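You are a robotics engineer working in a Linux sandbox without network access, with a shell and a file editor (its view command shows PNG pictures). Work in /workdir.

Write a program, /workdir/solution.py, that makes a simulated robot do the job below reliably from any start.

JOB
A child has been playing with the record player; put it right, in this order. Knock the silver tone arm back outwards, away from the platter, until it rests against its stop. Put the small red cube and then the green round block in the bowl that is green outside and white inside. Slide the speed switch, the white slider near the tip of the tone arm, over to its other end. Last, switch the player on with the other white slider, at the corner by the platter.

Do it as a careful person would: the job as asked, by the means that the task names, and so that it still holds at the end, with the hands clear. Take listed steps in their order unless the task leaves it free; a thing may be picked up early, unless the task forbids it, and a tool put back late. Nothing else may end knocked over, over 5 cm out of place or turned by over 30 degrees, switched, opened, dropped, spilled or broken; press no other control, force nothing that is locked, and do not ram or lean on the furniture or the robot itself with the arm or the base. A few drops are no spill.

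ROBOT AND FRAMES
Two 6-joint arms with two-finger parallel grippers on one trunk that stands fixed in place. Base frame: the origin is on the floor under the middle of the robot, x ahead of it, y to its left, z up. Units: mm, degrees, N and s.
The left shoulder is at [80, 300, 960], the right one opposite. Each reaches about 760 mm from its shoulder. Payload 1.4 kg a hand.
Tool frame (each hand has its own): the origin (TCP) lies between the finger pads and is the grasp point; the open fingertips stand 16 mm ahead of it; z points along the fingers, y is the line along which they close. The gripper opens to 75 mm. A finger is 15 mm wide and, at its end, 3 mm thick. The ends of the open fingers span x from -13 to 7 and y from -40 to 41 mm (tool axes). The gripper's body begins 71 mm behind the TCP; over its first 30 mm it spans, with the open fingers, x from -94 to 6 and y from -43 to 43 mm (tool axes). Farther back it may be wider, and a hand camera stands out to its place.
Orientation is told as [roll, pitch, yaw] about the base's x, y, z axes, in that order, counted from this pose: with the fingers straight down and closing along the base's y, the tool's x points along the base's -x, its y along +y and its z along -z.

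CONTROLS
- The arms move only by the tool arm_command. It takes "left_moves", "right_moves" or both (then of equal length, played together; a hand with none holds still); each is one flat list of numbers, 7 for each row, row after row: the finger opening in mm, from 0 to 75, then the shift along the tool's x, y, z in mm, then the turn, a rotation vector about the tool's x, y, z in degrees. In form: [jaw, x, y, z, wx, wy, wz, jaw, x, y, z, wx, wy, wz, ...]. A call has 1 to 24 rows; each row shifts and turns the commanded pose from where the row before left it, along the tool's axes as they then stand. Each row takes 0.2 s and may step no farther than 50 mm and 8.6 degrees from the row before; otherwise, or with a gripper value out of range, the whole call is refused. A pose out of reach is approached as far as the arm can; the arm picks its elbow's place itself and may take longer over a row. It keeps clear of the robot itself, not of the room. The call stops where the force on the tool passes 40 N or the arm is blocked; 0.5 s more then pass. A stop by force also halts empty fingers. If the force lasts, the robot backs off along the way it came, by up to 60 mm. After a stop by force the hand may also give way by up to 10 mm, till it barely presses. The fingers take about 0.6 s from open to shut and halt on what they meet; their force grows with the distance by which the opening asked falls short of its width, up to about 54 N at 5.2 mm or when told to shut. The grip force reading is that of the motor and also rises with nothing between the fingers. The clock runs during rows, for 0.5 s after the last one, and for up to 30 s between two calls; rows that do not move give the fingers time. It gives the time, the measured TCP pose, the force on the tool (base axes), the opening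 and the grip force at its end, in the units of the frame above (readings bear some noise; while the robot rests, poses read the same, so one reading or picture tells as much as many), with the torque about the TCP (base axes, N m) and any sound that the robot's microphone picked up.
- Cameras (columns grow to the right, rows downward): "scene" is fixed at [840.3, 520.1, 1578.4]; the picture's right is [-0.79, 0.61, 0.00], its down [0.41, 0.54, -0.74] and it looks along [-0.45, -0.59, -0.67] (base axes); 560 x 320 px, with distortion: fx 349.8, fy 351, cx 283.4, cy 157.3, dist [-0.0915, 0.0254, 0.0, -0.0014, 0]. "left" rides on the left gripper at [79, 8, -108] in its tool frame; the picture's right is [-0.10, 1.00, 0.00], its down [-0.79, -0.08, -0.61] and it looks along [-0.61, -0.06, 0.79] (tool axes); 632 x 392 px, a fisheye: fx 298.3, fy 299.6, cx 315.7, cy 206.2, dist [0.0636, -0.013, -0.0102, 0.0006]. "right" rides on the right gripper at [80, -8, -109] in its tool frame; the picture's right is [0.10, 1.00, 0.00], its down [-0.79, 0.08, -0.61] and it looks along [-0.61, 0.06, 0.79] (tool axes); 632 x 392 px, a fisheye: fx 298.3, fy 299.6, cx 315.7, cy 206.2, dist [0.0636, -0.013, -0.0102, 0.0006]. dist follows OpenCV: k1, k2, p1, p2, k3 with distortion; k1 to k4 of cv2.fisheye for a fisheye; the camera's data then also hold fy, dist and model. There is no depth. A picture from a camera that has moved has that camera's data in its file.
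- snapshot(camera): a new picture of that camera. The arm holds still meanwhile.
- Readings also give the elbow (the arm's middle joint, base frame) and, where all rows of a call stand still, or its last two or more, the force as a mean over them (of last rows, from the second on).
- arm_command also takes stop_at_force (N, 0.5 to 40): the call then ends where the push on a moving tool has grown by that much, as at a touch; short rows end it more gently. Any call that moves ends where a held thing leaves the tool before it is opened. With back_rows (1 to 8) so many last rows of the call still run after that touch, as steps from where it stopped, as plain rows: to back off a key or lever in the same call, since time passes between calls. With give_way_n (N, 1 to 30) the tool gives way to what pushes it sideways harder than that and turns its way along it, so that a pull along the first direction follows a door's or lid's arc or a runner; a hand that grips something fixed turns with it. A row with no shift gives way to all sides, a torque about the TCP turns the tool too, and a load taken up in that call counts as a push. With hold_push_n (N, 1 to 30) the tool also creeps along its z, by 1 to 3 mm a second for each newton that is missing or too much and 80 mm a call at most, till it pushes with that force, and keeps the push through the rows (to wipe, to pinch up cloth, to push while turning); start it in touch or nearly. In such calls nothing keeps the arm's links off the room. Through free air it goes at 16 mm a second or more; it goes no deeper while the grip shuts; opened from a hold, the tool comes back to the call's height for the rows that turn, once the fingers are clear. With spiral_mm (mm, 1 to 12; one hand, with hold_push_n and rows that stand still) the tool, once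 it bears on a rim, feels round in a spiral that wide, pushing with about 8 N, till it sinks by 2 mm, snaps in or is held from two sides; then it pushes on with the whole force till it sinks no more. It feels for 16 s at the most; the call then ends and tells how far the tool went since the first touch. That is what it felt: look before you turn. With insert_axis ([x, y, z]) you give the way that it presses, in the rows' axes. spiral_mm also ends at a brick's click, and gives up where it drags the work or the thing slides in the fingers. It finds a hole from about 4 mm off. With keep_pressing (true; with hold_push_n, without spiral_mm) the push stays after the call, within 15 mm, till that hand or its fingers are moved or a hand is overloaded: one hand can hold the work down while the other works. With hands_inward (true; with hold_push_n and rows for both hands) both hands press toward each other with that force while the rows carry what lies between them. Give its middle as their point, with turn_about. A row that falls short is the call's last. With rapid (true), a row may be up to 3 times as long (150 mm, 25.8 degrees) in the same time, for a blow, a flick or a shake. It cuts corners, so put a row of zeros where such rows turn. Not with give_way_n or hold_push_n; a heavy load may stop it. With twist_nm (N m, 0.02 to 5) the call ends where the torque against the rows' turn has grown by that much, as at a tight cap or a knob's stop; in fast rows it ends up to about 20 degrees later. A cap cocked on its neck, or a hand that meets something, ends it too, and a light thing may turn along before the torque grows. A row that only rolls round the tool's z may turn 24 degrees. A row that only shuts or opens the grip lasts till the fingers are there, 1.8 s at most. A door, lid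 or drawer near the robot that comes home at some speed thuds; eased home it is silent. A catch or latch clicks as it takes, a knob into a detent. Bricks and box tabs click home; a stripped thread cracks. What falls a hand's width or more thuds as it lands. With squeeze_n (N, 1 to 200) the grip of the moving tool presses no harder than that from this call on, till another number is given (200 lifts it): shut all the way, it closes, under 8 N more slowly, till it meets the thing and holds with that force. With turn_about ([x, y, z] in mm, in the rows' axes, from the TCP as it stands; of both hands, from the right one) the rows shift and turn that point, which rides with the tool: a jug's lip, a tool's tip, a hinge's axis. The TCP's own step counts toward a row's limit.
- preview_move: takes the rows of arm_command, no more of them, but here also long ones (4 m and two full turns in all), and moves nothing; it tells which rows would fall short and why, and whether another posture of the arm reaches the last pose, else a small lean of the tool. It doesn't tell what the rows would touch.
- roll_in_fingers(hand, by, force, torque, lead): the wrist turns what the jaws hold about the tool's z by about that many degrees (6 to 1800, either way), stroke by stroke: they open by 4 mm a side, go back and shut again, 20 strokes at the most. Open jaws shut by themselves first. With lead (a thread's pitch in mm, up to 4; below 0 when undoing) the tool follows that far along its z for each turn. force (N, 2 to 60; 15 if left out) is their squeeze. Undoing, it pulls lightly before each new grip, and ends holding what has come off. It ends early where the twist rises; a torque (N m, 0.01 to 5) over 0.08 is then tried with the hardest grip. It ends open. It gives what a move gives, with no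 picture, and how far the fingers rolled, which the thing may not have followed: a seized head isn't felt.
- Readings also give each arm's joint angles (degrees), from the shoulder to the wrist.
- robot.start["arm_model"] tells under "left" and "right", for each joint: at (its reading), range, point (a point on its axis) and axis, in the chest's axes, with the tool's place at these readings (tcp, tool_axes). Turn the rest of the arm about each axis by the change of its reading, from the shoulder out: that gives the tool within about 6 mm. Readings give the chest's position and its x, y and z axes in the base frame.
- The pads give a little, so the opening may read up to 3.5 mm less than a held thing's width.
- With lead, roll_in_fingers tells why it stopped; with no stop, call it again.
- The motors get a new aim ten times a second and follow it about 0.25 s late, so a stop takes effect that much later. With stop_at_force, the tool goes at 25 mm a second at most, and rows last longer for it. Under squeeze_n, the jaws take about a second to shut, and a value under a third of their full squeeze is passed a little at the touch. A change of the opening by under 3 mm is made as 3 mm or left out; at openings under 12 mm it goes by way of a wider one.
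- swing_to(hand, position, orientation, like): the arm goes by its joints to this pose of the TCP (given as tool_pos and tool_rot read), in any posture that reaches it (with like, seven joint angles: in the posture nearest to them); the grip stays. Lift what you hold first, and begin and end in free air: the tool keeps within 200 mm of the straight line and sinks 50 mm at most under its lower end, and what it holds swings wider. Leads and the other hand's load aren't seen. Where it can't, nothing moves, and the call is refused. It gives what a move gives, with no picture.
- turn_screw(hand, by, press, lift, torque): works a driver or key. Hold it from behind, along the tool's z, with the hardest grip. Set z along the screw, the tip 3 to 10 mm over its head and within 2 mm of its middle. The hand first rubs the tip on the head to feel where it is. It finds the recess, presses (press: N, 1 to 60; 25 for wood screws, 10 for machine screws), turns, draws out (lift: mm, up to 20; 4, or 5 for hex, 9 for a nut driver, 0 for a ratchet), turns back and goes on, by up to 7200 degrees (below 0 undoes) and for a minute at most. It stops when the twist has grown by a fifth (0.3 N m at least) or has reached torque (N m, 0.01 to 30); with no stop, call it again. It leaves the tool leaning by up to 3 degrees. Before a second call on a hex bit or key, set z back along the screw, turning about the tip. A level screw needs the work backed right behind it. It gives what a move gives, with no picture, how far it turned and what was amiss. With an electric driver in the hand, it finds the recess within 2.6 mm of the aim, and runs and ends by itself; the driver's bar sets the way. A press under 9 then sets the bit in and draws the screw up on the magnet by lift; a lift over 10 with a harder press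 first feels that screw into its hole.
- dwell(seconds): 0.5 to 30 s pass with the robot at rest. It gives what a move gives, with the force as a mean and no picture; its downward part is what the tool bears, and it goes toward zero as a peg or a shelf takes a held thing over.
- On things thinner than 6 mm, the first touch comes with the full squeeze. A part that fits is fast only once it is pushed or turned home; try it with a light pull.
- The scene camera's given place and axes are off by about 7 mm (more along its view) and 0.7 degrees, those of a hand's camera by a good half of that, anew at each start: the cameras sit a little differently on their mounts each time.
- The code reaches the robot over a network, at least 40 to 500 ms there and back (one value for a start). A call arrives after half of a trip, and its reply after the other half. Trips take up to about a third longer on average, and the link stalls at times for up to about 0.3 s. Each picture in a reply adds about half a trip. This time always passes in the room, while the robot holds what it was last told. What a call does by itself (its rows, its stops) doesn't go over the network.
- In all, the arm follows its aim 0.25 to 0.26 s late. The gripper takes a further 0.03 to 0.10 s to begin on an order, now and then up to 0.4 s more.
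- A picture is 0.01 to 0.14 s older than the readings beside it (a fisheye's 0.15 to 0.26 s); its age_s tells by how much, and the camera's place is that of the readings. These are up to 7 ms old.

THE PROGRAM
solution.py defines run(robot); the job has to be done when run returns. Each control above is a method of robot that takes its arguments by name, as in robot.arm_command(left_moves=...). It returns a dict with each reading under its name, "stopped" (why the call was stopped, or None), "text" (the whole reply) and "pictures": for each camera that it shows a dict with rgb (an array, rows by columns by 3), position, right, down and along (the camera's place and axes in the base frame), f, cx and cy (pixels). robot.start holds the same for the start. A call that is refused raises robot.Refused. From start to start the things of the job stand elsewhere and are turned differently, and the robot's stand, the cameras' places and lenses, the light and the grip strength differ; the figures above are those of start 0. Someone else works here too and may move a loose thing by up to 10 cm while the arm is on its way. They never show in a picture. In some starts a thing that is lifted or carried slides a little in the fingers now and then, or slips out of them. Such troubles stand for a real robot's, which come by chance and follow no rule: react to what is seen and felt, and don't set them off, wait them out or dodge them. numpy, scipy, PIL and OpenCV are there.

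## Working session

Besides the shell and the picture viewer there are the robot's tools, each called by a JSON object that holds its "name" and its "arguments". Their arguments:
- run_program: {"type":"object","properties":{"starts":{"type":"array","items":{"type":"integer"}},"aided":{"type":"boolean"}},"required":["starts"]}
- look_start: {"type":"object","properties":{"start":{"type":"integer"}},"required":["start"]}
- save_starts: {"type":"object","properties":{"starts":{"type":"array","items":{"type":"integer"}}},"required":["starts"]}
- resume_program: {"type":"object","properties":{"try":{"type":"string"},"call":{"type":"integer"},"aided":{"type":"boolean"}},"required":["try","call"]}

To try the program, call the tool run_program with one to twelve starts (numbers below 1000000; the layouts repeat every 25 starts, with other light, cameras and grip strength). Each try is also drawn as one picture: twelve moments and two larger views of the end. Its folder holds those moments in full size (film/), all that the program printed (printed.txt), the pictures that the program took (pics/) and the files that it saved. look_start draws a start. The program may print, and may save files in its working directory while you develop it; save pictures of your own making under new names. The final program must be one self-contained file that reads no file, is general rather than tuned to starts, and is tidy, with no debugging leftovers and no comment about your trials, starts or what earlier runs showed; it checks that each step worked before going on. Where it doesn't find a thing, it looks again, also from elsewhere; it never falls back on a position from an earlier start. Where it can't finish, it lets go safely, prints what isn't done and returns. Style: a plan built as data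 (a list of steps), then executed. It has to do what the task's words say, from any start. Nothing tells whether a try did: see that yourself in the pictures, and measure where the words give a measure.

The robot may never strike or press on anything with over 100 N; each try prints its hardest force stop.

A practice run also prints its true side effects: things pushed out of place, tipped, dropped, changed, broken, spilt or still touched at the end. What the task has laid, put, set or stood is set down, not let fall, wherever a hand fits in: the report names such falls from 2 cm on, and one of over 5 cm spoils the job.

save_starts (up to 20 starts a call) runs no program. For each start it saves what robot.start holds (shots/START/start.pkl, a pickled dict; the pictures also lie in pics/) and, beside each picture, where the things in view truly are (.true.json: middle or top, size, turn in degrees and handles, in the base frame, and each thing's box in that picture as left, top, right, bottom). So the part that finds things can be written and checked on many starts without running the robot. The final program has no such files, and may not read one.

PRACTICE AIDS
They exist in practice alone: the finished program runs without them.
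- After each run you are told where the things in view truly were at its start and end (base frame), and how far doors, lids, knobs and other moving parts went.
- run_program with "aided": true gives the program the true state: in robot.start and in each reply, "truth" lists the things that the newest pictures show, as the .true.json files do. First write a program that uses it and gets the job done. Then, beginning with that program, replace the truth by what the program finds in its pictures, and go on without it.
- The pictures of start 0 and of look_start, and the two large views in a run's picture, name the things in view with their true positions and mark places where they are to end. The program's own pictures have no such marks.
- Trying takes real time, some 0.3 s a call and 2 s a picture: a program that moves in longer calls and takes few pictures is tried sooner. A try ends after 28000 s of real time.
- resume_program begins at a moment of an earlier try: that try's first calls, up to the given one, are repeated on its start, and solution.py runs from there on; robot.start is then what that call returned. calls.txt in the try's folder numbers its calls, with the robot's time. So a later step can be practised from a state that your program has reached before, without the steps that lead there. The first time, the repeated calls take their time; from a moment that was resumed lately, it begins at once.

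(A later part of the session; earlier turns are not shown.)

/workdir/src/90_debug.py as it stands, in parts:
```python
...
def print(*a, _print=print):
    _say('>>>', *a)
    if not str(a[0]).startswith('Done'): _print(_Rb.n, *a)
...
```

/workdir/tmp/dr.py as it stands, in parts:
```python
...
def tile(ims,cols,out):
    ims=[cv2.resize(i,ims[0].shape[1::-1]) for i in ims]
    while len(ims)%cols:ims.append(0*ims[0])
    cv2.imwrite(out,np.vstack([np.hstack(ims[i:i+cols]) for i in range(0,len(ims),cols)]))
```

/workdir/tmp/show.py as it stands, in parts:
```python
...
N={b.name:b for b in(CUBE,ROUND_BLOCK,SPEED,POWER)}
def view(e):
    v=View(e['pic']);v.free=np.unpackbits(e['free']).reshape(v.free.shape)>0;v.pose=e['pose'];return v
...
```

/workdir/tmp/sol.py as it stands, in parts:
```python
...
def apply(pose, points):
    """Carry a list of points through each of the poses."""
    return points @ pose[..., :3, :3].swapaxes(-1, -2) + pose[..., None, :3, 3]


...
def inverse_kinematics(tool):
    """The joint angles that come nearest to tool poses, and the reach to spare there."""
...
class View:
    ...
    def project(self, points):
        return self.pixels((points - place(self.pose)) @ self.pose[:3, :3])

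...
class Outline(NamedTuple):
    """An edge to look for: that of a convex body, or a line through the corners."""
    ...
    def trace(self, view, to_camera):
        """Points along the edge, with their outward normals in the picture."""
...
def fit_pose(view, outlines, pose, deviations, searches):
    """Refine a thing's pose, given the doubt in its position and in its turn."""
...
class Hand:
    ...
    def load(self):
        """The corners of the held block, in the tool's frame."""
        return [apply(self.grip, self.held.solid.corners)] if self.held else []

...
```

```bash
cd /workdir && cat src/40_plan.py src/90_debug.py build.sh
```

```text
# ------------------------------------------------ choosing where a hand works

TILTS = np.arange(20, 63, 4)
HOVER, BOWL_HOVER = 45, 85  # heights over the work from which a hand takes its last look
SLIDER_OPENING = 32
RELAY_COST = 3
RELAY_SPOTS = np.vstack([152 * compass(np.arange(215, 256, 8)), 170 * compass(np.array([222, 230]))])


class Option(NamedTuple):
    """One way for a hand to start on a piece of work, and how awkward that is."""
    cost: float = np.inf
    hand: Hand = None
    pose: np.ndarray = None
    opening: float = 0
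    rise: float = HOVER
    path: tuple = ()  # poses to follow from there


def cheapest(options):
    return min(options, key=lambda option: option.cost, default=Option())


def tightness(margin, ample):
    """A cost that is nil for an ample margin, and infinite where there is none."""
    return np.where(margin > 0, 10 * np.maximum(1 - margin / ample, 0)**2, np.inf)


def tilt_of(tool):
    return np.degrees(np.arccos(-tool[..., 2, 2]))


def rate(hand, scene, poses, opening, touching, load=(), rise=HOVER):
    """The cost of coming down to each pose, by reach, room and posture."""
    stations = np.array([raised(poses, rise * part) for part in (0, 0.2, 0.45, 0.7, 1)])
    joints, spare = hand.solve(stations)
    cost = (tightness(spare.min(axis=0), 16) + (joints[0, :, 4] / 25)**2
            + ((tilt_of(poses) - 30) / 25)**2 + 1.5 * ~hand.is_near(stations[-1], 14, 3))
    able = np.isfinite(cost)
    if able.any():
        room = scene.room(stations[:, able], opening, touching, load)
        cost[able] += tightness(np.min(room.T - (1, 1, 2, 3, 5), axis=1), 11)
    return cost


def choose(hand, scene, poses, opening, touching, extra=0, load=(), rise=HOVER):
    cost = rate(hand, scene, poses, opening, touching, load, rise) + extra
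    return Option(cost.min(), hand, poses[cost.argmin()], opening, rise)


def fingertip_at(position, heading, tilt):
    return pointing(position, heading, tilt) @ frame(-FINGERTIP)


def plan_tone_arm_push(hand, scene):
    """Shut fingers on the platter's side of the tone arm, and their way to its stop."""
    def beside(angle, length, gap, heading, tilt):
        tips = np.stack(np.broadcast_arrays(length, -gap, 19.0), axis=-1)
        return fingertip_at(apply(tone_arm_frame(angle), tips), heading, tilt)

    angle = scene.arm_angle
    length, gap, heading, tilt = grid((140, 165, 192), (16, 22, 30, 40), range(-30, 41, 10), TILTS)
    extra = (gap / 30)**2 + ((heading + angle / 2) / 25)**2 + (192 - length) / 25
    poses = beside(angle, length, gap, heading, tilt)
    cost = rate(hand, scene, poses, 0, ["platter"]) + extra
    for part in (0.5, 1):
        cost += 0.5 * rate(hand, scene, beside(angle * (1 - part), length, 4, heading, tilt),
                           0, ["platter", TONE_ARM], rise=HOVER * part)
    best = cost.argmin()
    gaps = np.arange(40.0, -10, -1)
    ends = beside(0, length[best], gaps, heading[best], tilt[best])
    touch = gaps[np.argmax(Scene(arm_angle=0).room(ends, 0) < 0.5)]
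    path = [beside(angle * left, length[best], np.array([touch - 7 * (1 - left)]),
                   heading[best], tilt[best])[0] for left in (1, 0.5, 0)]
    return Option(cost[best], hand, poses[best], path=path)


def plan_platter_stroke(turn, hand, scene):
    """A fingertip on the mat, and the arc along which it drags the platter round."""
    radius, start, tilt = grid((106, 90, 74, 58), range(0, 360, 8), TILTS)
    cost, path = (106 - radius) / 16, []
    for part in np.linspace(0, 1, 7):
        tips = radius[:, None] * compass(start + turn * part) + MAT * Z
        path.append(fingertip_at(tips, hand.heading_to(tips), tilt))
    cost = cost + sum(rate(hand, scene.turned(turn * index / 6), path[index], 0, ["platter"])
                      for index in (0, 3, 6))
    poses = np.array(path)[:, cost.argmin()]
    return Option(cost.min(), hand, poses[0], path=poses[1:])


def plan_slide(slider, end, hand, scene):
    """Open fingers astride a knob, and their way to the end of its slot."""
    way = np.sign(end - np.mean(slider.ends))
    play = (SLIDER_OPENING - KNOB.size[1]) / 2
    heading, tilt = grid(range(-12, 13, 4), TILTS)

    def astride(y):
        return fingertip_at(np.array([knob_place(y)[0] - 1, y, DECK + 2]), heading, tilt)

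    poses, ends = astride(scene.knobs[slider] + 2 * way), astride(end + (play + 2) * way)
    cost = (heading / 8)**2 + sum(rate(hand, scene, each, SLIDER_OPENING, ["deck", slider])
                                  for each in (poses, ends))
    best = cost.argmin()
    return Option(cost[best], hand, poses[best], SLIDER_OPENING, path=[ends[best]])


def plan_grasp(block, onward, hand, scene):
    """A grasp near a block's top; onward[hand] is the cost of going on from it at each tilt."""
    pose = scene.blocks[block]
    half = (apply(pose, block.solid.corners) - place(pose))[:, 2].max()
    natural = hand.heading_to(place(pose))
    if block.solid.round and abs(pose[2, 2]) > 0.7:
        sides = [(natural + np.arange(-50, 51, 10), np.zeros(11), block.solid.size[0])]
    else:
        skew = np.array([-14, -7, 0, 7, 14])
        axis = bearing(pose[:3, 1]) + 90
        sides = [(axis + 90 * quarter + skew, (skew / 10)**2, block.solid.size[2 * (quarter % 2)])
                 for quarter in range(4) if compass(axis + 90 * quarter) @ compass(natural) > 0.3]
    options = []
    for (headings, misfit, width), (lift, play) in product(sides, ((0, 24), (6, 15))):
        heading, tilt = grid(headings, TILTS)
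        middle = place(pose) + max(half - 14, 6 + lift) * Z - 3 * compass(heading)
        extra = np.add.outer(misfit, onward[hand]).ravel() + 2 * (width > 40) + lift / 3
        options.append(choose(hand, scene, pointing(middle, heading, tilt),
                              min(width + play, WIDE_OPEN),
                              [block, surface_under(place(pose))[0]], extra))
    return cheapest(options)


def level_tilt(grip):
    """The tool's tilt at which the gripped block is as level as it was when taken."""
    tilts = np.arange(0, 80)
    return tilts[np.abs((pointing(Z, 0, tilts) @ grip)[:, 2, :3]).max(axis=1).argmax()]


def carrying_over(spots, heading, tilt, grip):
    """Tool poses that put the middle of the gripped block at the spots."""
    return pointing(spots, heading, tilt) @ frame(-place(grip))


def plan_bowl_drop(block, grip, hand, scene):
    """The pose in which the gripped block just rests in the bowl."""
    load = apply(grip, block.solid.corners)
    natural = hand.heading_to(scene.bowl)
    ahead, aside, swing, lean = grid(range(-36, 37, 6), range(-36, 37, 12), (-15, 0, 15),
                                     (-16, -8, 0))
    offsets = np.outer(ahead, compass(natural)) + np.outer(aside, compass(natural + 90))
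    poses = carrying_over(scene.bowl + offsets, natural + swing, level_tilt(grip) + lean, grip)
    corners = apply(poses, load) - scene.bowl
    sink = np.min(corners[..., 2] - bowl_floor(norm(corners[..., :2])), axis=1)
    if scene.in_bowl or block.solid.round:
        extra = (norm(offsets) / 9)**2 + (lean / 4)**2
    else:  # the far side, so that the flat of the bowl is left to the tall block
        extra = (norm(offsets - 24 * compass(natural)) / 7)**2 + (lean / 8)**2
    off_the_floor = load + 12 * poses[-1, 2, :3]
    return choose(hand, scene, frame(np.outer(-sink, Z)) @ poses, hand.width + 18, ["table"],
                  extra, [off_the_floor], BOWL_HOVER)


def plan_deck_drop(block, grip, taker, hand, scene):
    """The pose in which the gripped block stands on the deck, where the taker can grasp it."""
    load, level = apply(grip, block.solid.corners), level_tilt(grip)
    spots, headings = range(len(RELAY_SPOTS)), range(-180, 180, 10)
    spot, heading, lean = grid(spots, headings, (-4, 0, 4, 8))
    poses = carrying_over(RELAY_SPOTS[spot], heading, level + lean, grip)
    poses[:, 2, 3] += DECK - apply(poses, load)[..., 2].min(axis=1)
    there, facing, tilt = grid(spots, headings, TILTS)
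    grasps = pointing(RELAY_SPOTS[there] + poses[1, 2, 3] * Z - 3 * compass(facing), facing, tilt)
    taking = rate(taker, scene, grasps, 54, ["deck"]).reshape(len(spots), 4, 9, -1).min(axis=(1, 3))
    if block.solid.round and abs((poses[1] @ grip)[2, 2]) > 0.7:
        taking[:] = taking.min(axis=1, keepdims=True)
    extra = taking[spot, heading // 10 % 9] + (lean / 2.5)**2
    return choose(hand, scene, poses, hand.width + 24, ["deck"], extra, [load])


def onward_costs(hands, scene):
    """For each hand and tilt of a grasp, roughly the cost of getting the block to the bowl."""
    def reaching(hand, spots, rise):
        poses = pointing(spots[:, None], hand.heading_to(spots)[:, None], TILTS)
        return tightness(hand.solve(raised(poses, rise))[1] - 4, 16)

    costs = {}
    for hand, other in zip(hands, hands[::-1]):
        direct = reaching(hand, scene.bowl[None], BOWL_HOVER)[0] + (np.maximum(TILTS - 44, 0) / 6)**2
        giving, taking = (reaching(each, RELAY_SPOTS + 30 * Z, HOVER) for each in (hand, other))
        relayed = np.min(giving + taking[:, TILTS <= 52].min(axis=1, keepdims=True), axis=0)
        costs[hand] = direct if other is hand else np.minimum(direct, relayed + RELAY_COST)
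    return costs




# ---- development wrapper
import pickle, time, traceback
_LOG, _TXT = [], []
_run = run
def _f(x): return str(np.round(np.asarray(x, float), 1).tolist()).replace(' ', '')
def _p(T): return _f(place(T)) + 'h%.0f t%.0f' % (bearing(np.cross(T[:3, 1], Z)), tilt_of(T))
def _say(*a): _TXT.append('%d|%.0f ' % (_Rb.n, _Rb.clock) + ' '.join(map(str, a)))
class _Rb:
    n = 0; clock = 0; pics = 0
    def __init__(s, r): s.r = r; s.start = r.start; s.Refused = r.Refused
    def __getattr__(s, k):
        def call(**kw):
            r = getattr(s.r, k)(**kw); _Rb.n += 1; _Rb.clock = r.get('clock', _Rb.clock)
            if k == 'snapshot': _Rb.snap = r; _Rb.pics += 1
            else: _Rb.last = r
            if r['stopped'] or 'out of reach' in r['text']: _say('STOP', r['text'][:400])
            return r
        return call
def _wrap(cls, name, after=None, before=None):
    f = getattr(cls, name)
    def g(s, *a, **k):
        b = before(s, *a, **k) if before else None
        r = f(s, *a, **k)
        if after: after(s, r, b, *a, **k)
        return r
    setattr(cls, name, g)
_fe = fit_edges
def fit_edges(v, o, *a, **k):
    r = _fe(v, o, *a, **k)
    if o is PLAYER_OUTLINES and r.count >= getattr(v, 'fit', r).count: v.fit = r
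    return r
def _F(h): return 'F' + _f(_Rb.last[h.side + '_wrist_force']) + ' w%.1f' % h.width
def _looked(h, v, b):
    ft = getattr(v, 'fit', Fit(0, 0, 0, 0))
    _say(' look#%d' % len(_LOG), h.side[0], _p(h.pose), 'd', _f(place(h.pose) - place(b[0])), '%.1f' % norm(turn_of(inv(b[0]) @ h.pose)), ft.count, '%.2f' % ft.share)
    _LOG.append(dict(n=_Rb.n, side=h.side, pic=_Rb.snap['pictures'][h.side], truth=_Rb.snap.get('truth'), free=np.packbits(v.free), pose=v.pose, reading=h.reading, width=h.width, mount=h.mount, before=b, tool=h.pose, held=h.held and h.held.name, grip=h.grip))
    v.entry = _LOG[-1]
_wrap(Hand, 'look', _looked, lambda h: (h.pose, h.errors, h.doubt))
_wrap(Hand, 'move', lambda h, r, b, *w, **k: _say('  move', h.side[0], _p(w[-1]), 'miss', _f(place(h.pose) - place(w[-1])), _F(h)))
_wrap(Hand, 'push_harder', lambda h, r, b, t, d, f: _say('  push', 'miss', _f(place(h.pose) - place(t)), _f(turn_of(h.pose @ inv(t))), _F(h)))
_wrap(Hand, 'relax', lambda h, r, b: _say('  relax', _p(h.pose), _F(h)))
_wrap(Hand, 'set_jaws', lambda h, r, b, o: _say('  jaws %.0f' % o, _p(h.pose), _F(h)))
def _obs(j, seen, b, v):
    s = j.scene; o = []
    for t in seen:
        if t == BOWL: o.append('bowl' + _f(s.bowl))
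        elif t == TONE_ARM: o.append('arm%.1f' % s.arm_angle)
        elif t in s.knobs: o.append(t.name[:5] + '%.1f' % s.knobs[t])
        else: o.append(t.name[:3] + _f(place(s.blocks[t])) + 'y%.0f up%.2f' % (bearing(s.blocks[t][:3, 1]) % 90, s.blocks[t][2, 2]) + ' IN' * (t in s.in_bowl))
    _say('   sees' if v.fisheye else '   SCENE sees', *sorted(o))
    if hasattr(v, 'entry'): v.entry['scene'] = (s.arm_angle, s.bowl, {k.name: p for k, p in s.blocks.items()}, [k.name for k in s.in_bowl], {k.name: y for k, y in s.knobs.items()})
_wrap(Job, 'observe', _obs)
_wrap(Job, 'best_way', lambda j, r, b, p, *a: _say('plan', getattr(p, 'func', p).__name__, 'cost %.1f' % r[0].cost, 'turn', r[1], r[0].hand and (r[0].hand.side[0] + _p(r[0].pose)), '%.1fs' % (time.process_time() - b)), lambda *a: time.process_time())
_MOV = []
_wrap(Hand, '_send', lambda h, r, b, aims, **k: _MOV.append((_Rb.n, h.side, b, np.array(aims), h.reading, h.trim, _Rb.last[h.side + '_wrist_force'])), lambda h, *a, **k: (h.aim, h.reading))
_fk = find_knob
def find_knob(v, s):
    y = _fk(v, s)
    if v.pose[2, 3] < 100 and y is not None: _say('   knob', s.name, '%.1f' % y)
    return y
def print(*a, _print=print):
    _say('>>>', *a)
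    if not str(a[0]).startswith('Done'): _print(_Rb.n, *a)
def run(robot):
    try: _run(_Rb(robot))
    except Exception: print(traceback.format_exc()[-1500:])
    print('pics', _Rb.pics, 'cpu %.0f' % time.process_time())
    open('log.txt', 'w').write('\n'.join(_TXT) + '\n'); pickle.dump(_LOG, open('log.pkl', 'wb')); pickle.dump(_MOV, open('mov.pkl', 'wb'))
cd /workdir; cat src/[1-5]0_*.py > tmp/sol.py; cp tmp/sol.py solution.py; [ "$1" = final ] || cat src/90_debug.py >> solution.py
```

```bash
cd /workdir && cat src/20_vision.py
```

```text
# ------------------------------------------------------- pictures and fitting

class View:
    """A picture with its lens, the pose of its camera and its unobstructed part."""

    def __init__(self, picture):
        self.image = cv2.GaussianBlur(np.asarray(picture["rgb"], np.float32), (0, 0), 0.6)
        self.focal = np.array([picture["f"], picture["fy"]])
        self.centre = np.array([picture["cx"], picture["cy"]])
        self.distortion = np.array(picture["dist"], float)
        self.fisheye = picture["model"] == "fisheye"
        axes = np.transpose([picture["right"], picture["down"], picture["along"]])
        self.pose = frame(picture["position"], turn_of(axes))
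        rows, columns = np.indices(self.image.shape[:2])
        self.free = norm((np.dstack([columns, rows]) - self.centre) / self.focal) < 1.1

    def pixels(self, points):
        """Where points, given in the camera's frame, show in the picture."""
        if self.fisheye:
            angle = np.arctan2(norm(points[..., :2]), points[..., 2])
            gain = np.polyval([*self.distortion[::-1], 1], np.minimum(angle, 1.3)**2)
            return unit(points[..., :2]) * (angle * gain)[..., None] * self.focal + self.centre
        k1, k2, p1, p2, k3 = self.distortion
        flat = np.clip(points[..., :2] / np.maximum(points[..., 2:], 1), -1.2, 1.2)
        square = dot(flat, flat)[..., None]
        gain = np.polyval([k3, k2, k1, 1], square) + 2 * (flat @ (p2, p1))[..., None]
        return (flat * gain + square * (p2, p1)) * self.focal + self.centre

    def project(self, points):
        return self.pixels((points - place(self.pose)) @ self.pose[:3, :3])

    def ray(self, pixel):
        """The direction in which a pixel looks."""
        ray = Z.copy()
        for _ in range(25):
            ray[:2] += (pixel - self.pixels(ray)) / self.focal
        return self.pose[:3, :3] @ unit(ray)

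    def hit(self, ray, height):
        return place(self.pose) + ray * (height - self.pose[2, 3]) / ray[2]

    def cover(self, points):
        """The part of the picture that a convex body covers."""
        mask = np.zeros(self.free.shape, np.uint8)
        hull = cv2.convexHull(np.round(16 * self.project(points)).astype(np.int32))
        return cv2.fillConvexPoly(mask, hull, 1, shift=4) > 0


def sample(layer, pixels):
    """A layer's values at a table of pixels; zero outside the picture."""
    return cv2.remap(np.asarray(layer, np.float32), pixels.astype(np.float32), None,
                     cv2.INTER_LINEAR)


def grown(mask, margin):
    return cv2.dilate(mask.astype(np.uint8), np.ones((2 * margin + 1,) * 2, np.uint8)) > 0


class Outline(NamedTuple):
    """An edge to look for: that of a convex body, or a line through the corners."""
    corners: np.ndarray
    divides: Callable  # tests the colours just inside and just outside
    contrast: float
    weight: float = 1
    widest_search: int = 99
    convex: bool = True

    def trace(self, view, to_camera):
        """Points along the edge, with their outward normals in the picture."""
        line = self.corners
        if self.convex:
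            sight = line - place(inv(to_camera))
            axis = -Z if sight[:, 2].max() < -5 else unit(sight.mean(axis=0))
            flat = sight / (sight @ axis)[:, None] @ np.linalg.svd(axis[None])[2][1:].T
            hull = cv2.convexHull(flat.astype(np.float32), returnPoints=False)[:, 0]
            line = line[np.r_[hull, hull[0]]]
        marks = np.r_[0, np.cumsum(norm(np.diff(line, axis=0)))]

        def along(lengths):
            points = np.stack([np.interp(lengths, marks, axis) for axis in line.T], axis=-1)
            return points, view.pixels(apply(to_camera, points))

        fine = np.linspace(0, marks[-1], 500)
        shown = along(fine)[1]
        run = np.r_[0, np.cumsum(norm(np.diff(shown, axis=0)))]
        count = int(np.clip(run[-1] / 5, 24, 500))
        even = np.interp((np.arange(count) + 0.5) * run[-1] / count, run, fine)
        tangents = unit(along(even + 0.3)[1] - along(even - 0.3)[1])
        winding = np.sign(cv2.contourArea(shown.astype(np.float32), oriented=True))
        return along(even)[0], winding * tangents[:, ::-1] * (1, -1)

    def match(self, view, to_camera, search):
        """The points in view, their normals, their edge pixels and if these were found."""
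        points, normals = self.trace(view, to_camera)
        expected = view.pixels(apply(to_camera, points))
        steps = np.arange(-search - 3, search + 4)
        scans = expected[:, None] + steps[:, None] * normals[:, None]
        colours, free = sample(view.image, scans), sample(view.free, scans) > 0.99
        inside, outside = colours[:, :-4], colours[:, 4:]
        slope = dot(colours[:, 3:-1] - colours[:, 1:-3], unit(outside - inside))
        fitting = self.divides(inside, outside) & free[:, :-4] & free[:, 4:]
        before, at, after, steps = slope[:, :-2], slope[:, 1:-1], slope[:, 2:], steps[3:-3]
        peaks = fitting[:, 1:-1] & (at >= before) & (at >= after) & (at > self.contrast)
        best = np.argmax(peaks * at * (1 - 0.5 * (steps / search)**2), axis=1)
        before, at, after, found = (a[np.arange(len(best)), best]
                                    for a in (before, at, after, peaks))
        offsets = steps[best] + 0.5 * (before - after) / np.minimum(before - 2 * at + after, -1e-3)
        edges = expected + np.where(found, offsets, 0)[:, None] * normals
        shown = free[:, search + 3] | found
        return points[shown], normals[shown], edges[shown], self.weight * found[shown]


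class Fit(NamedTuple):
    values: np.ndarray
    doubt: np.ndarray  # covariance of the values
    count: int  # edge points that agree with the picture
    share: float  # their share of the edge points in view


def spread(*deviations):
    return np.diag(np.square(deviations, dtype=float))


def fit_edges(view, outlines, to_camera, guess, doubt, searches, begin=None):
    """Find the values for which to_camera(values) lays the outlines on the picture's edges.

    The guess and its doubt are the prior; the search narrows through the given widths.
    """
    values = np.array(guess if begin is None else begin, float)
    nudges = np.vstack([np.zeros(len(values)), 0.01 * np.eye(len(values))])
    prior = inv(doubt)
    for search in searches:
        matches = [outline.match(view, to_camera(values), search)
                   for outline in outlines if search <= outline.widest_search]
        points, normals, edges, trust = map(np.concatenate, zip(*matches))
        for _ in range(5):
            misses = dot(view.pixels(apply(to_camera(values + nudges), points)) - edges, normals)
            slopes = (misses[1:] - misses[0]) / 0.01
            weighted = slopes * trust / (1 + (misses[0] / max(0.6, search / 5))**2)
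            certainty = weighted @ slopes.T + prior
            values -= np.linalg.solve(certainty, weighted @ misses[0] + prior @ (values - guess))
    count = int(np.sum((trust > 0) & (np.abs(misses[0]) < 1)))
    return Fit(values, inv(certainty), count, count / max(len(points), 1))


def fit_pose(view, outlines, pose, deviations, searches):
    """Refine a thing's pose, given the doubt in its position and in its turn."""
    def moved(values):
        return frame(place(pose) + values[..., :3], values[..., 3:]) @ frame(-place(pose)) @ pose

    fit = fit_edges(view, outlines, lambda values: inv(view.pose) @ moved(values),
                    np.zeros(6), spread(*deviations), searches)
    return moved(fit.values), fit


def deck_edge(inside, outside):
    duller = np.ptp(inside, axis=-1) < 0.3 * np.ptp(outside, axis=-1) + 6
    return duller & is_wood(outside) & (outside[..., 0] > 1.4 * inside[..., 0] + 10)


def mat_edge(inside, outside):
    return is_grey(outside) & (brightness(inside) < np.minimum(brightness(outside), 70))


def pale_edge(inside, outside):
    return is_grey(inside) & is_grey(outside) & (brightness(inside) > brightness(outside))


def cap_edge(inside, outside):
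    return is_yellow(inside) & (brightness(outside) < 0.5 * brightness(inside))


def finger_edge(inside, outside):
    return is_grey(inside) & (outside[..., 0] > 1.5 * inside[..., 0] + 10)


def rim_edge(inside, outside):
    return is_white(inside) & (whiteness(outside) < 0.7 * whiteness(inside))


def block_edge(block, inside, outside):
    vivid = np.ptp(outside, axis=-1) > 0.4 * np.ptp(inside, axis=-1)
    return block.has_colour(inside) & ~(block.has_colour(outside) & vivid)


PLAYER_OUTLINES = [
    Outline(np.array([(158, 160, -3.8), (-160, 160, -4.3), (-160, -240, -4.3), (158, -240, -3.8)]),
            deck_edge, 22, convex=False),
    Outline(rings((18.5, 14.6), (18.5, 19.2), (10.3, 26)), cap_edge, 35),
    Outline(rings((119.5, 9.6), (119.5, MAT), count=90), mat_edge, 20, 0.4, 8),
    Outline(rings((PLATTER_RADIUS, 0.6), (PLATTER_RADIUS, 12.1), count=90), pale_edge, 14, 0.4, 8),
]


# ------------------------------------------------------------ finding things

def player_candidates(view):
    """Poses (base frame) at which the view shows a dark deck framed with wood, best first."""
    cell = 8
    plan = np.dstack(np.meshgrid(np.arange(-200, 1300, cell), np.arange(-1100, 1100, cell), 0))
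    patch = np.dstack(np.meshgrid(*[np.arange(-36, 37) * cell] * 2, 0))
    dark = is_grey(view.image) & (brightness(view.image) < 110)
    wood = is_wood(view.image) * np.minimum(np.ptp(view.image, axis=-1) / 80, 1)
    stencils = {}
    for yaw in range(-90, 90, 5):
        beyond = np.max(np.abs(patch @ about(Z, yaw)[:3, :2]) - (160, 200), axis=-1)
        stencils[yaw] = [np.float32(part / part.sum())
                         for part in (beyond < 0, (beyond > 0) & (beyond < 14))]
    found = []
    for height in range(660, 1100, 40):
        pixels = view.project(plan + height * Z)
        layers = [sample(layer, pixels) for layer in (dark, wood - 0.5 * dark)]
        for yaw, parts in stencils.items():
            score = sum(cv2.filter2D(layer, -1, part) for layer, part in zip(layers, parts))
            middle = plan.reshape(-1, 3)[score.argmax()] + height * Z
            facing = yaw if compass(yaw) @ middle > 0 else yaw + 180
            found.append((score.max(), about(Z, facing, middle) @ frame(40 * Y)))
    return [pose for _, pose in sorted(found, key=lambda entry: -entry[0])[:12]]


def find_player(view):
    """The player's pose in the base frame, or None."""
    fits = [fit_pose(view, PLAYER_OUTLINES, pose, (60, 60, 60, 0.3, 0.3, 6), (20, 12, 8, 4, 3))
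            for pose in player_candidates(view)]
    pose, fit = max(fits, key=lambda entry: entry[1].count)
    return pose if fit.count > 50 and fit.share > 0.3 else None


def find_tone_arm(view):
    """The angle at which a thin bright line runs out from the pivot, or None."""
    angles = np.arange(-5, 52, 0.2)
    arm = tone_arm_frame(angles)
    tube = apply(arm, np.linspace((50, 0, TUBE_HEIGHT), (180, 0, TUBE_HEIGHT), 27))
    across = unit(np.cross(tube - place(view.pose), arm[:, None, :3, 0]))
    layer = whiteness(view.image) * view.free
    lines = [sample(layer, view.project(tube + offset * across))
             for offset in (-6.5, -3, -1, 1, 3, 6.5)]
    ridge = np.mean(lines[1:-1], axis=0) - np.maximum(lines[0], lines[-1])
    score = np.sqrt(np.maximum(ridge, 0)).mean(axis=1)
    if view.pose[2, 3] < 100 or np.mean(ridge[score.argmax()] > 12) < 0.6:
        return None
    return np.average(angles, weights=np.maximum(score - 0.9 * score.max(), 0))


def find_knob(view, slider):
    """The y of a slider's white knob, or None."""
    slot = knob_place(np.linspace(min(slider.ends) - 2, max(slider.ends) + 2, 21))
    shown = view.project(slot[:, None] + 0.7 * KNOB.corners)
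    middle = slot[sample(whiteness(view.image), shown).mean(axis=1).argmax()]
    if sample(view.free, shown).mean() < 0.4 or norm(middle - place(view.pose)) > 330:
        return None
    pose, fit = fit_pose(view, [Outline(KNOB.corners, pale_edge, 40)], frame(middle),
                         (0.5, 4, 0.5, 0.1, 0.1, 0.1), (5, 3, 2))
    return pose[1, 3] if fit.count >= 9 and fit.share > 0.5 else None


def find_bowl(view):
    """The middle of the rim of a bowl that is white inside and green outside, or None."""
    spots = np.stack(grid(np.arange(-300, 301, 10), np.arange(-700, 601, 10), BOWL_RIM), axis=-1)
    spots = spots[CASE.distance(CASE_POSE, spots) > 50]

    def share(layer, points):
        pixels = view.project(spots[:, None] + points)
        shown = sample(view.free, pixels).mean(axis=1)
        return sample(layer & view.free, pixels).mean(axis=1) / np.maximum(shown, 0.5)

    white = is_white(view.image)
    score = (share(white, rings((25, 0), (50, 0), (66, 0), count=12))
             - share(white, rings((84, 0), count=24)))
    score += 0.2 * (share(is_green(view.image), rings((75, -10), (70, -28), count=24)) > 0)
    if score.max() < 0.7 or view.pose[2, 3] < 40:
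        return None
    pose, fit = fit_pose(view, [Outline(rings((BOWL_RADIUS, 0), count=60), rim_edge, 30)],
                         frame(spots[score.argmax()]), (20, 20, 4, 0.7, 0.7, 0.1), (16, 8, 4, 3))
    return place(pose) if fit.count >= 15 and fit.share > 0.35 else None


def colour_patches(mask):
    """The largest connected patches of a mask, each with its middle pixel."""
    _, labels, stats, middles = cv2.connectedComponentsWithStats(mask.astype(np.uint8))
    areas = stats[1:, cv2.CC_STAT_AREA]
    return [(labels == index + 1, middles[index + 1])
            for index in np.argsort(-areas)[:4] if areas[index] >= 30]


def find_block(view, block, scene):
    """A block's pose and whether it is in the bowl, or None.

    Each patch of its colour is tried as the block standing or lying on each surface.
    """
    bowl, coloured = scene.bowl, block.has_colour(view.image)
    others = is_red(view.image) | is_green(view.image) | is_yellow(view.image)
    known, mouth = view.free & (coloured | ~grown(others & ~coloured, 1)), False
    if bowl is not None:
        mouth = view.cover(bowl + rings((BOWL_RADIUS - 4, 0)))
        known &= mouth | ~view.cover(bowl + rings((80, 0), (72, -35), (45, -68)))

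    def overlap(patch, pose):
        shape = view.cover(apply(pose, block.solid.corners))
        return np.sum(shape & patch) / max(np.sum(shape & known | patch), 0.8 * shape.sum())

    def plausible(middle, floor, inside):
        if inside:
            return norm((middle - bowl)[:2]) < 55
        sight = np.linspace(place(view.pose), (*middle[:2], floor + 8), 80)
        return (surface_under(middle)[1] == floor and Scene().distance(middle) > 11
                and Scene().distance(sight).min() > 0)

    stances = [about(Z, np.arange(0, 90, 15))]
    if block.solid.round:
        stances = [frame()[None], about(Z, np.arange(0, 180, 20)) @ about(Y, 90)]
    outline = Outline(block.solid.corners, partial(block_edge, block), 20)
    found = []
    for (patch, pixel), turns in product(colour_patches(coloured & known), stances):
        ray = view.ray(pixel)
        half = apply(turns[0], block.solid.corners)[:, 2].max()
        floors = [(MAT, False), (DECK, False), (TABLE, False)]
        if np.sum(patch & mouth) > 0.7 * patch.sum():
            floors[-1] = (bowl[2] - BOWL_DEPTH + 3, True)
        for floor, inside in floors if ray[2] < -0.18 else ():
            pose = max(frame(view.hit(ray, floor + half)) @ turns, key=partial(overlap, patch))
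            if overlap(patch, pose) < 0.35:
                continue
            sway = (4, 15, 15) if inside else (0.7, 0.3, 0.3)
            pose, fit = fit_pose(view, [outline], pose, (20, 20, *sway, 20), (8, 5, 3, 2))
            stayed = block in scene.blocks and norm(place(pose - scene.blocks[block])) < 12
            hemmed_in = np.mean(~known[grown(patch, 3) & ~patch])
            score = (overlap(patch, pose) + 0.5 * fit.share + 0.15 * pose[2, 2]
                     + (0.1 if stayed else -0.7 * hemmed_in))
            if score > (0.8 if inside else 1.15) and plausible(place(pose), floor, inside):
                found.append((score, pose, inside))
    return max(found, key=lambda entry: entry[0])[1:] if found else None
```

```bash
cd /workdir && cat > tmp/a1.py <<'E'
import sys,pickle,numpy as np
sys.path.insert(0,'tmp')
from sol import *
np.set_printoptions(precision=2,suppress=True,linewidth=200,sign=' ',floatmode='fixed')
M=pickle.load(open(sys.argv[1]+'/mov.pkl','rb'))
for n,side,(a0,r0),aims,r1,trim,F in M:
    a1=aims[-1] if len(aims) else a0
    qa0,qr0,qa1,qr1=[inverse_kinematics(T)[0] for T in (a0,r0,a1,r1)]
    print('%3d'%n,side[0],'%2d'%len(aims),'dA',np.round((qa1-qa0)[:4],1).tolist(),'lag',(qa1-qr1)[:4],'dz %.1f'%(a1[2,3]-r1[2,3]))
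E
python3 tmp/a1.py runs/008_start3
```

```text
  5 l 16 dA [-16.5, 45.0, -38.4, -5.0] lag [-0.21  1.25 -1.18  0.53] dz -5.3
  7 l 10 dA [-0.4, 7.2, -2.0, -5.9] lag [-0.13  0.84 -0.56 -0.49] dz -3.6
  9 l 30 dA [-9.6, 7.3, -13.1, 6.7] lag [-0.58  0.85 -0.39 -0.46] dz -5.3
 11 l  6 dA [-0.9, -2.5, 4.5, -5.1] lag [-1.41 -0.10  0.67 -2.32] dz 2.1
 12 l  4 dA [1.4, -0.0, -0.4, 2.2] lag [-0.25 -0.08  0.15 -0.17] dz 0.2
 13 l 10 dA [0.4, -9.8, 6.5, 3.8] lag [-0.01 -1.01  0.18  0.61] dz 7.3
 14 l 10 dA [3.7, -20.3, 5.3, 14.0] lag [ 0.40 -0.59 -1.19  0.94] dz 10.4
 16 l  9 dA [8.0, 20.4, -8.4, 1.4] lag [ 0.22  1.01 -0.98  0.58] dz -4.1
 18 l  9 dA [-0.2, 6.4, -1.8, -5.2] lag [ 0.18  0.92 -0.76 -0.17] dz -4.0
 19 l  2 dA [0.2, 1.9, 0.5, 1.5] lag [ 0.29  2.21 -0.10  1.20] dz -21.2
 20 l 14 dA [4.6, -12.1, 19.3, -8.2] lag [ 0.41  0.58  1.02  1.10] dz -12.1
 21 l  3 dA [-0.4, -0.7, -0.7, -1.3] lag [ 0.11 -0.06  0.29 -0.13] dz -1.0
 22 l 10 dA [-0.0, -8.0, 1.9, 6.4] lag [ 0.02 -0.88  0.28  0.35] dz 5.1
 24 l  8 dA [-4.6, 2.4, -23.5, 9.6] lag [-0.06  0.35  0.09 -0.14] dz -3.3
 26 l  9 dA [3.1, 13.4, 7.2, -29.5] lag [ 0.24  0.58 -0.28 -0.55] dz -2.6
 28 l  9 dA [-1.0, 8.6, -5.5, -3.2] lag [-0.16  0.71 -0.47 -0.46] dz -3.2
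 29 l  0 dA [0.0, 0.0, 0.0, 0.0] lag [-0.10  0.79 -0.56 -0.33] dz -3.7
 30 l  7 dA [0.6, -7.8, 5.7, 2.6] lag [ 0.18 -1.07  0.14  0.54] dz 8.9
 32 l 30 dA [-27.0, 9.4, -14.7, 4.7] lag [-0.16  0.65 -0.57 -0.21] dz -2.5
 35 l 29 dA [5.5, -4.9, 6.0, 27.3] lag [ 0.17  0.21  0.84 -0.57] dz -6.2
 37 l  8 dA [2.7, 0.9, 7.0, -9.8] lag [ 0.21  0.62  0.39 -0.48] dz -7.6
 38 l  2 dA [-0.4, -0.6, -2.4, 1.6] lag [ 0.06 -0.01  0.48 -0.56] dz -2.0
 39 l  3 dA [0.4, -0.2, 2.2, -1.6] lag [ 0.26 -0.28  0.42 -0.59] dz 1.1
 40 l  2 dA [-0.4, 0.1, -2.3, 1.5] lag [ 0.03 -0.13  0.23 -0.29] dz 0.2
 41 l  8 dA [0.4, 1.2, 4.3, -3.9] lag [ 0.30  1.10  1.34 -1.03] dz -16.6
 42 l  3 dA [-0.2, -1.2, -0.9, 0.6] lag [ 0.17  0.18  0.02 -0.04] dz -1.8
 43 l  0 dA [0.0, 0.0, 0.0, 0.0] lag [ 0.21  0.00  0.11 -0.11] dz -0.7
 44 l 10 dA [-2.9, -3.4, -6.5, 11.0] lag [-0.09 -1.15 -0.51  0.63] dz 13.0
 45 l 17 dA [33.7, -53.4, 49.6, -15.8] lag [ 0.35 -0.75 -0.12  0.27] dz 4.9
 47 r 25 dA [38.7, 53.3, -45.3, -16.3] lag [ 0.24  0.58  0.19 -0.36] dz -6.5
 49 r 11 dA [1.1, 8.9, -6.1, -4.0] lag [-0.03  1.14 -1.23 -0.02] dz -3.7
 50 r  0 dA [0.0, 0.0, 0.0, 0.0] lag [-0.02  0.47  0.01  0.01] dz -5.3
 51 r  7 dA [0.3, -7.8, 5.9, 1.8] lag [ 0.23 -1.14  0.16  0.48] dz 9.8
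 53 r 29 dA [-23.6, -13.0, 18.5, 1.5] lag [-0.14  0.76 -0.44 -0.47] dz -3.2
 55 r 16 dA [-0.3, 12.1, 0.5, -10.8] lag [-0.13  0.98  0.17 -0.58] dz -9.5
 56 r  2 dA [0.5, -0.4, -2.2, 0.8] lag [ 0.10  0.66 -0.81 -0.17] dz -0.9
 57 r  2 dA [-0.5, 0.5, 1.9, -0.7] lag [-0.14  1.09 -0.13  0.28] dz -10.7
 58 r  5 dA [0.5, 1.0, 0.9, -1.8] lag [ 0.09  1.97  0.55 -0.76] dz -21.5
 59 r  3 dA [-0.1, -1.8, -0.9, 0.9] lag [ 0.07  0.34 -0.25 -0.08] dz -1.5
 60 r  0 dA [0.0, 0.0, 0.0, 0.0] lag [ 0.09  0.33 -0.24 -0.09] dz -1.5
 61 r 15 dA [-0.1, -12.0, -1.6, 12.5] lag [ 0.02 -1.06 -0.14  0.00] dz 11.1
 62 r  8 dA [1.6, 2.9, -31.2, 43.7] lag [ 0.23  0.71 -0.35  0.16] dz -4.2
 64 r 11 dA [-18.1, -44.4, 60.1, -28.0] lag [-0.27 -0.53  0.43 -0.40] dz 1.4
 65 l 13 dA [2.9, 47.3, -45.9, 1.5] lag [-0.00  0.72 -0.68  0.64] dz -3.9
 67 l 10 dA [-0.5, 7.8, -2.5, -6.6] lag [-0.04  0.61 -0.15 -0.68] dz -3.7
 68 l  0 dA [0.0, 0.0, 0.0, 0.0] lag [-0.08  0.23  0.52 -0.88] dz -3.9
 69 l  7 dA [0.3, -6.3, 2.8, 4.0] lag [ 0.05 -1.45  0.61  0.03] dz 10.1
 70 l 22 dA [-23.4, -18.5, 30.2, -12.4] lag [-0.15 -0.73 -0.34 -0.12] dz 8.8
 72 l  8 dA [-0.4, 8.4, -3.3, -4.9] lag [-0.25  0.42 -0.29 -0.96] dz 0.1
 73 l  2 dA [-0.0, -1.8, 0.9, 0.2] lag [-0.18 -1.22  0.55 -0.71] dz 9.0
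 74 l  2 dA [-0.0, 0.1, -0.6, 0.2] lag [-0.16 -1.09 -0.05 -0.42] dz 11.0
 75 l  5 dA [0.1, 2.2, 2.5, -2.2] lag [-0.11  0.88  0.75 -0.06] dz -12.7
 76 l  3 dA [-0.1, 0.2, 0.5, -0.6] lag [-0.12  1.01  1.03 -0.08] dz -15.7
 77 l  3 dA [0.2, -1.1, -1.1, 0.3] lag [ 0.14 -0.04 -0.05  0.20] dz 0.3
 78 l  0 dA [0.0, 0.0, 0.0, 0.0] lag [ 0.10 -0.03 -0.06  0.20] dz 0.3
 79 l 10 dA [0.4, -8.3, 1.6, 6.9] lag [ 0.13 -0.94  0.39  0.20] dz 5.1
 80 l 14 dA [20.4, -29.9, 15.7, 14.1] lag [ 0.06 -0.74  0.09  0.57] dz 2.7
 82 r 25 dA [41.5, 52.6, -48.5, -11.7] lag [ 0.28  0.77 -0.37  0.07] dz -5.7
 84 r  9 dA [0.1, 8.8, -6.6, -3.5] lag [ 0.23  0.95 -0.36 -0.57] dz -6.3
 85 r  2 dA [-0.1, -2.1, 2.3, -0.5] lag [ 0.14 -1.14  0.53 -0.78] dz 10.8
 86 r  3 dA [0.1, 0.2, -2.5, 0.7] lag [ 0.25 -0.72  0.09 -0.47] dz 8.7
 87 r  3 dA [0.0, -0.1, 3.0, -1.1] lag [ 0.23 -0.69 -0.57  0.24] dz 11.0
 88 r  0 dA [0.0, 0.0, 0.0, 0.0] lag [ 0.16 -0.71 -0.51  0.20] dz 10.9
 89 r  7 dA [-0.1, -6.0, 4.7, 2.7] lag [ 0.21 -1.03 -0.02  0.46] dz 9.9
 91 r 24 dA [-24.6, -29.5, 47.5, -18.8] lag [-0.10 -0.89  0.15 -0.24] dz 7.2
 93 r 15 dA [-0.4, 14.4, 0.9, -13.3] lag [-0.21  0.87  0.07 -0.21] dz -7.8
 94 r  2 dA [-0.1, -0.5, -1.9, 0.6] lag [-0.32  0.35 -0.31 -0.24] dz -0.5
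 95 r  3 dA [-0.0, -0.3, 2.1, -0.8] lag [-0.27  0.05  0.46 -0.57] dz -1.9
 96 r  2 dA [0.1, 0.0, -1.9, 0.2] lag [-0.06  0.14 -0.52 -0.20] dz 2.7
 97 r  8 dA [0.4, 2.0, 2.9, -2.5] lag [ 0.06  0.98  0.54  0.83] dz -14.5
 98 r  4 dA [-0.4, 0.3, -1.1, 0.4] lag [-0.23  0.90 -0.03  0.81] dz -10.1
 99 r  2 dA [0.2, -1.0, 0.1, -0.8] lag [ 0.05  0.01  0.14 -0.14] dz -0.6
100 r  0 dA [0.0, 0.0, 0.0, 0.0] lag [ 0.08 -0.00  0.17  0.44] dz -2.3
101 r 16 dA [-0.3, -14.2, -1.8, 14.2] lag [-0.04 -0.71 -0.86  0.77] dz 10.0
102 r  9 dA [1.8, 18.3, -56.5, 64.5] lag [ 0.42  0.59 -0.65  0.45] dz -1.8
104 r 13 dA [23.8, -4.9, 5.1, -13.2] lag [ 0.50  0.89 -0.87  0.19] dz -2.8
106 r 19 dA [-42.0, -38.6, 52.5, -17.1] lag [-0.20 -0.73  0.56 -0.42] dz 1.9
107 l 17 dA [-28.4, 52.8, -52.4, 20.6] lag [-0.18  0.42 -0.03  0.09] dz -3.5
109 l 10 dA [2.1, 5.4, 0.6, -7.3] lag [ 0.20  0.41 -0.02 -0.69] dz -2.9
110 l 10 dA [2.6, -6.9, 11.0, -4.8] lag [ 1.06 -1.05  0.59  1.83] dz 4.3
112 l  6 dA [0.3, 3.1, -5.3, 6.9] lag [ 1.27  0.42 -0.65  3.42] dz -1.8
114 l  6 dA [1.4, -0.4, 2.3, -0.3] lag [ 2.20  0.25  1.16  3.07] dz -8.3
116 l  6 dA [1.5, -0.7, 2.9, -1.0] lag [ 3.21  0.83  1.39  4.28] dz -14.0
117 l  6 dA [-3.2, -1.1, -1.1, -4.3] lag [ 0.36  0.04 -0.44  0.93] dz 1.2
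118 l 10 dA [-2.5, -6.6, 0.1, 6.2] lag [-0.15 -1.09 -0.16  0.09] dz 10.0
119 l 11 dA [0.9, -11.7, -3.9, 7.5] lag [ 0.32 -0.68 -0.12  0.08] dz 5.8
121 l 15 dA [30.6, 0.9, 3.5, 5.2] lag [ 0.28  0.67 -0.84  0.60] dz -1.2
123 l  6 dA [2.2, -11.0, 36.8, -34.6] lag [ 0.30 -1.05  0.77 -0.60] dz 4.0
125 l  9 dA [-0.5, 9.0, -1.7, -7.3] lag [ 0.01  0.45  0.00 -0.34] dz -3.0
126 l  2 dA [0.5, -2.0, 2.1, 0.4] lag [ 0.16 -0.84  0.62  0.35] dz 2.5
127 l 11 dA [-4.3, 1.9, -1.8, 0.5] lag [-1.17  0.46 -0.03 -0.54] dz -2.8
129 l  5 dA [-0.0, -0.2, 0.6, -1.1] lag [-1.12  0.22  0.56 -1.47] dz -2.3
131 l  5 dA [-1.7, -0.3, 0.4, -0.8] lag [-1.91  0.21  0.50 -1.68] dz -1.3
133 l  5 dA [-1.3, 0.0, -0.1, -0.3] lag [-2.87  0.21  0.32 -1.81] dz 0.5
134 l  5 dA [2.9, -0.5, 0.0, 1.7] lag [-0.18 -0.29  0.39 -0.15] dz 0.2
135 l 10 dA [0.6, -8.5, 0.4, 7.9] lag [-0.14 -1.06 -0.22  0.06] dz 8.8
136 l  7 dA [1.5, 11.5, -36.4, 33.5] lag [ 0.19  0.70 -0.80  0.67] dz -1.7
138 l  9 dA [-5.9, -35.0, 42.8, -29.8] lag [-0.16 -0.94  0.88 -0.74] dz 1.7
```

```bash
cd /workdir && cat tmp/show.py tmp/dr.py && python3 - <<'E'
import pickle
L=pickle.load(open('runs/008_start3/log.pkl','rb'))
print([(i,e['side'][0],e['held']) for i,e in enumerate(L) if e['held']])
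print(L[3]['truth'][0] if L[3]['truth'] else None)
E
```

```text
from dr import *
import pickle,sys
N={b.name:b for b in(CUBE,ROUND_BLOCK,SPEED,POWER)}
def view(e):
    v=View(e['pic']);v.free=np.unpackbits(e['free']).reshape(v.free.shape)>0;v.pose=e['pose'];return v
def scene(e):
    if 'scene' not in e:return None
    a,b,bl,ib,k=e['scene'];return Scene(a,b,{N[n]:p for n,p in bl.items()},{N[n] for n in ib},knobs={N[n]:p for n,p in k.items()})
if __name__=='__main__':
    L=pickle.load(open(f'runs/{sys.argv[1]}/log.pkl','rb'));I=[int(i) for i in sys.argv[2:]]
    tile([draw(view(L[i]),scene(L[i]),1 if len(I)>2 else 1.4,str(i)) for i in I],min(len(I),2 if len(I)<5 else 3),'tmp/m0.png')
from sol import *
def draw(v,scene=None,k=1.5,label=''):
    im=(255*(v.image[...,::-1]/255)**.7).astype(np.uint8);im[~v.free]=im[~v.free]//2+np.uint8([60,0,0])
    im=cv2.resize(im,None,fx=k,fy=k,interpolation=cv2.INTER_CUBIC)
    def dots(px,col):
        for x in px: cv2.circle(im,tuple(np.clip((x+.5)*k,-99,9999).astype(int).tolist()),1,col,-1)
    T=inv(v.pose)
    if v.pose[2,3]>30:
      for o in PLAYER_OUTLINES:
        p,n,e,w=o.match(v,T,3);px=v.project(p);m=np.abs(dot(px-e,n))
        dots(px[w==0],(0,0,255));dots(px[(w>0)&(m<1)],(0,255,0));dots(px[(w>0)&(m>=1)],(0,255,255))
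    if scene:
        for b,P in scene.blocks.items(): dots(v.project(apply(P,b.solid.corners)),(255,255,255))
        if scene.bowl is not None:dots(v.project(scene.bowl+rings((74,0))),(255,0,255))
        if scene.arm_angle is not None:dots(v.project(apply(tone_arm_frame(scene.arm_angle),np.linspace((0,0,31),(220,0,31),12))),(255,255,0))
        for y in scene.knobs.values():dots(v.project(knob_place(y)+KNOB.corners),(255,0,255))
    im=np.ascontiguousarray(im[::-1,::-1] if v.fisheye else im)
    cv2.putText(im,label,(5,20),0,.6,(0,255,255),2)
    return im
def tile(ims,cols,out):
    ims=[cv2.resize(i,ims[0].shape[1::-1]) for i in ims]
    while len(ims)%cols:ims.append(0*ims[0])
    cv2.imwrite(out,np.vstack([np.hstack(ims[i:i+cols]) for i in range(0,len(ims),cols)]))
[(9, 'l', 'red cube'), (10, 'l', 'red cube'), (12, 'r', 'red cube'), (15, 'l', 'green round block'), (17, 'r', 'green round block')]
{'name': 'record player tone arm', 'centre': [728.0, 40.0, 902.0], 'handles': [[601.0, 27.0, 903.0]], 'moves': 'turns', 'axis': [0.0, 0.0, -1.0], 'pivot': [803.0, 48.0, 894.0], 'now': -0.0, 'shut_open': [0.0, 47.0]}
```

```bash
cd /workdir && cat > tmp/t3.py <<'E'
from show import *
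L=pickle.load(open(f'runs/{sys.argv[1]}/log.pkl','rb'))
ims=[]
for i,e in enumerate(L):
    if not e['held']: continue
    b=N[e['held']];v=view(e);v.pose=e['mount']
    o=Outline(b.solid.corners, partial(block_edge, b), 20)
    P,fit=fit_pose(v,[o],e['grip'],(6,1,6,1,8,1),(30,20,12,6,3))
    print(i,fit.values.round(1),np.sqrt(np.diag(fit.doubt)).round(1),fit.count,round(fit.share,2))
    im=(255*(v.image[...,::-1]/255)**.7).astype(np.uint8);im[~v.free]=im[~v.free]//2+np.uint8([60,0,0])
    k=2
    im=cv2.resize(im,None,fx=k,fy=k)
    for G,col in((e['grip'],(255,255,255)),(P,(0,255,255))):
        p,n=o.trace(v,inv(v.pose)@G)
        for x in v.project(apply(G,p)):cv2.circle(im,tuple(((x+.5)*k).astype(int).tolist()),1,col,-1)
    ims.append(np.ascontiguousarray(im[100:700,350:900][::-1,::-1]))
tile(ims,3,'tmp/m0.png')
E
python3 tmp/t3.py 008_start3
```

```text
9 [-1.1 -0.1  0.8  0.  -4.3 -0.2] [0.5 0.3 2.6 0.9 5.6 0.7] 27 0.82
10 [  0.1  -0.   -3.1   0.1 -10.2  -0.2] [0.8 0.4 2.5 0.9 3.9 0.7] 27 0.82
12 [-1.7 -0.2 -1.6 -0.1 -7.9 -0.2] [0.6 0.3 2.1 0.9 3.8 0.7] 31 0.97
15 [-0.3 -0.6 -3.6  0.7 -0.6 -0.7] [0.6 0.2 1.2 0.8 2.6 0.8] 37 0.79
17 [-0.8 -0.   0.1 -0.  -4.   0.1] [0.7 0.3 1.6 0.9 3.2 0.9] 30 0.83
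```

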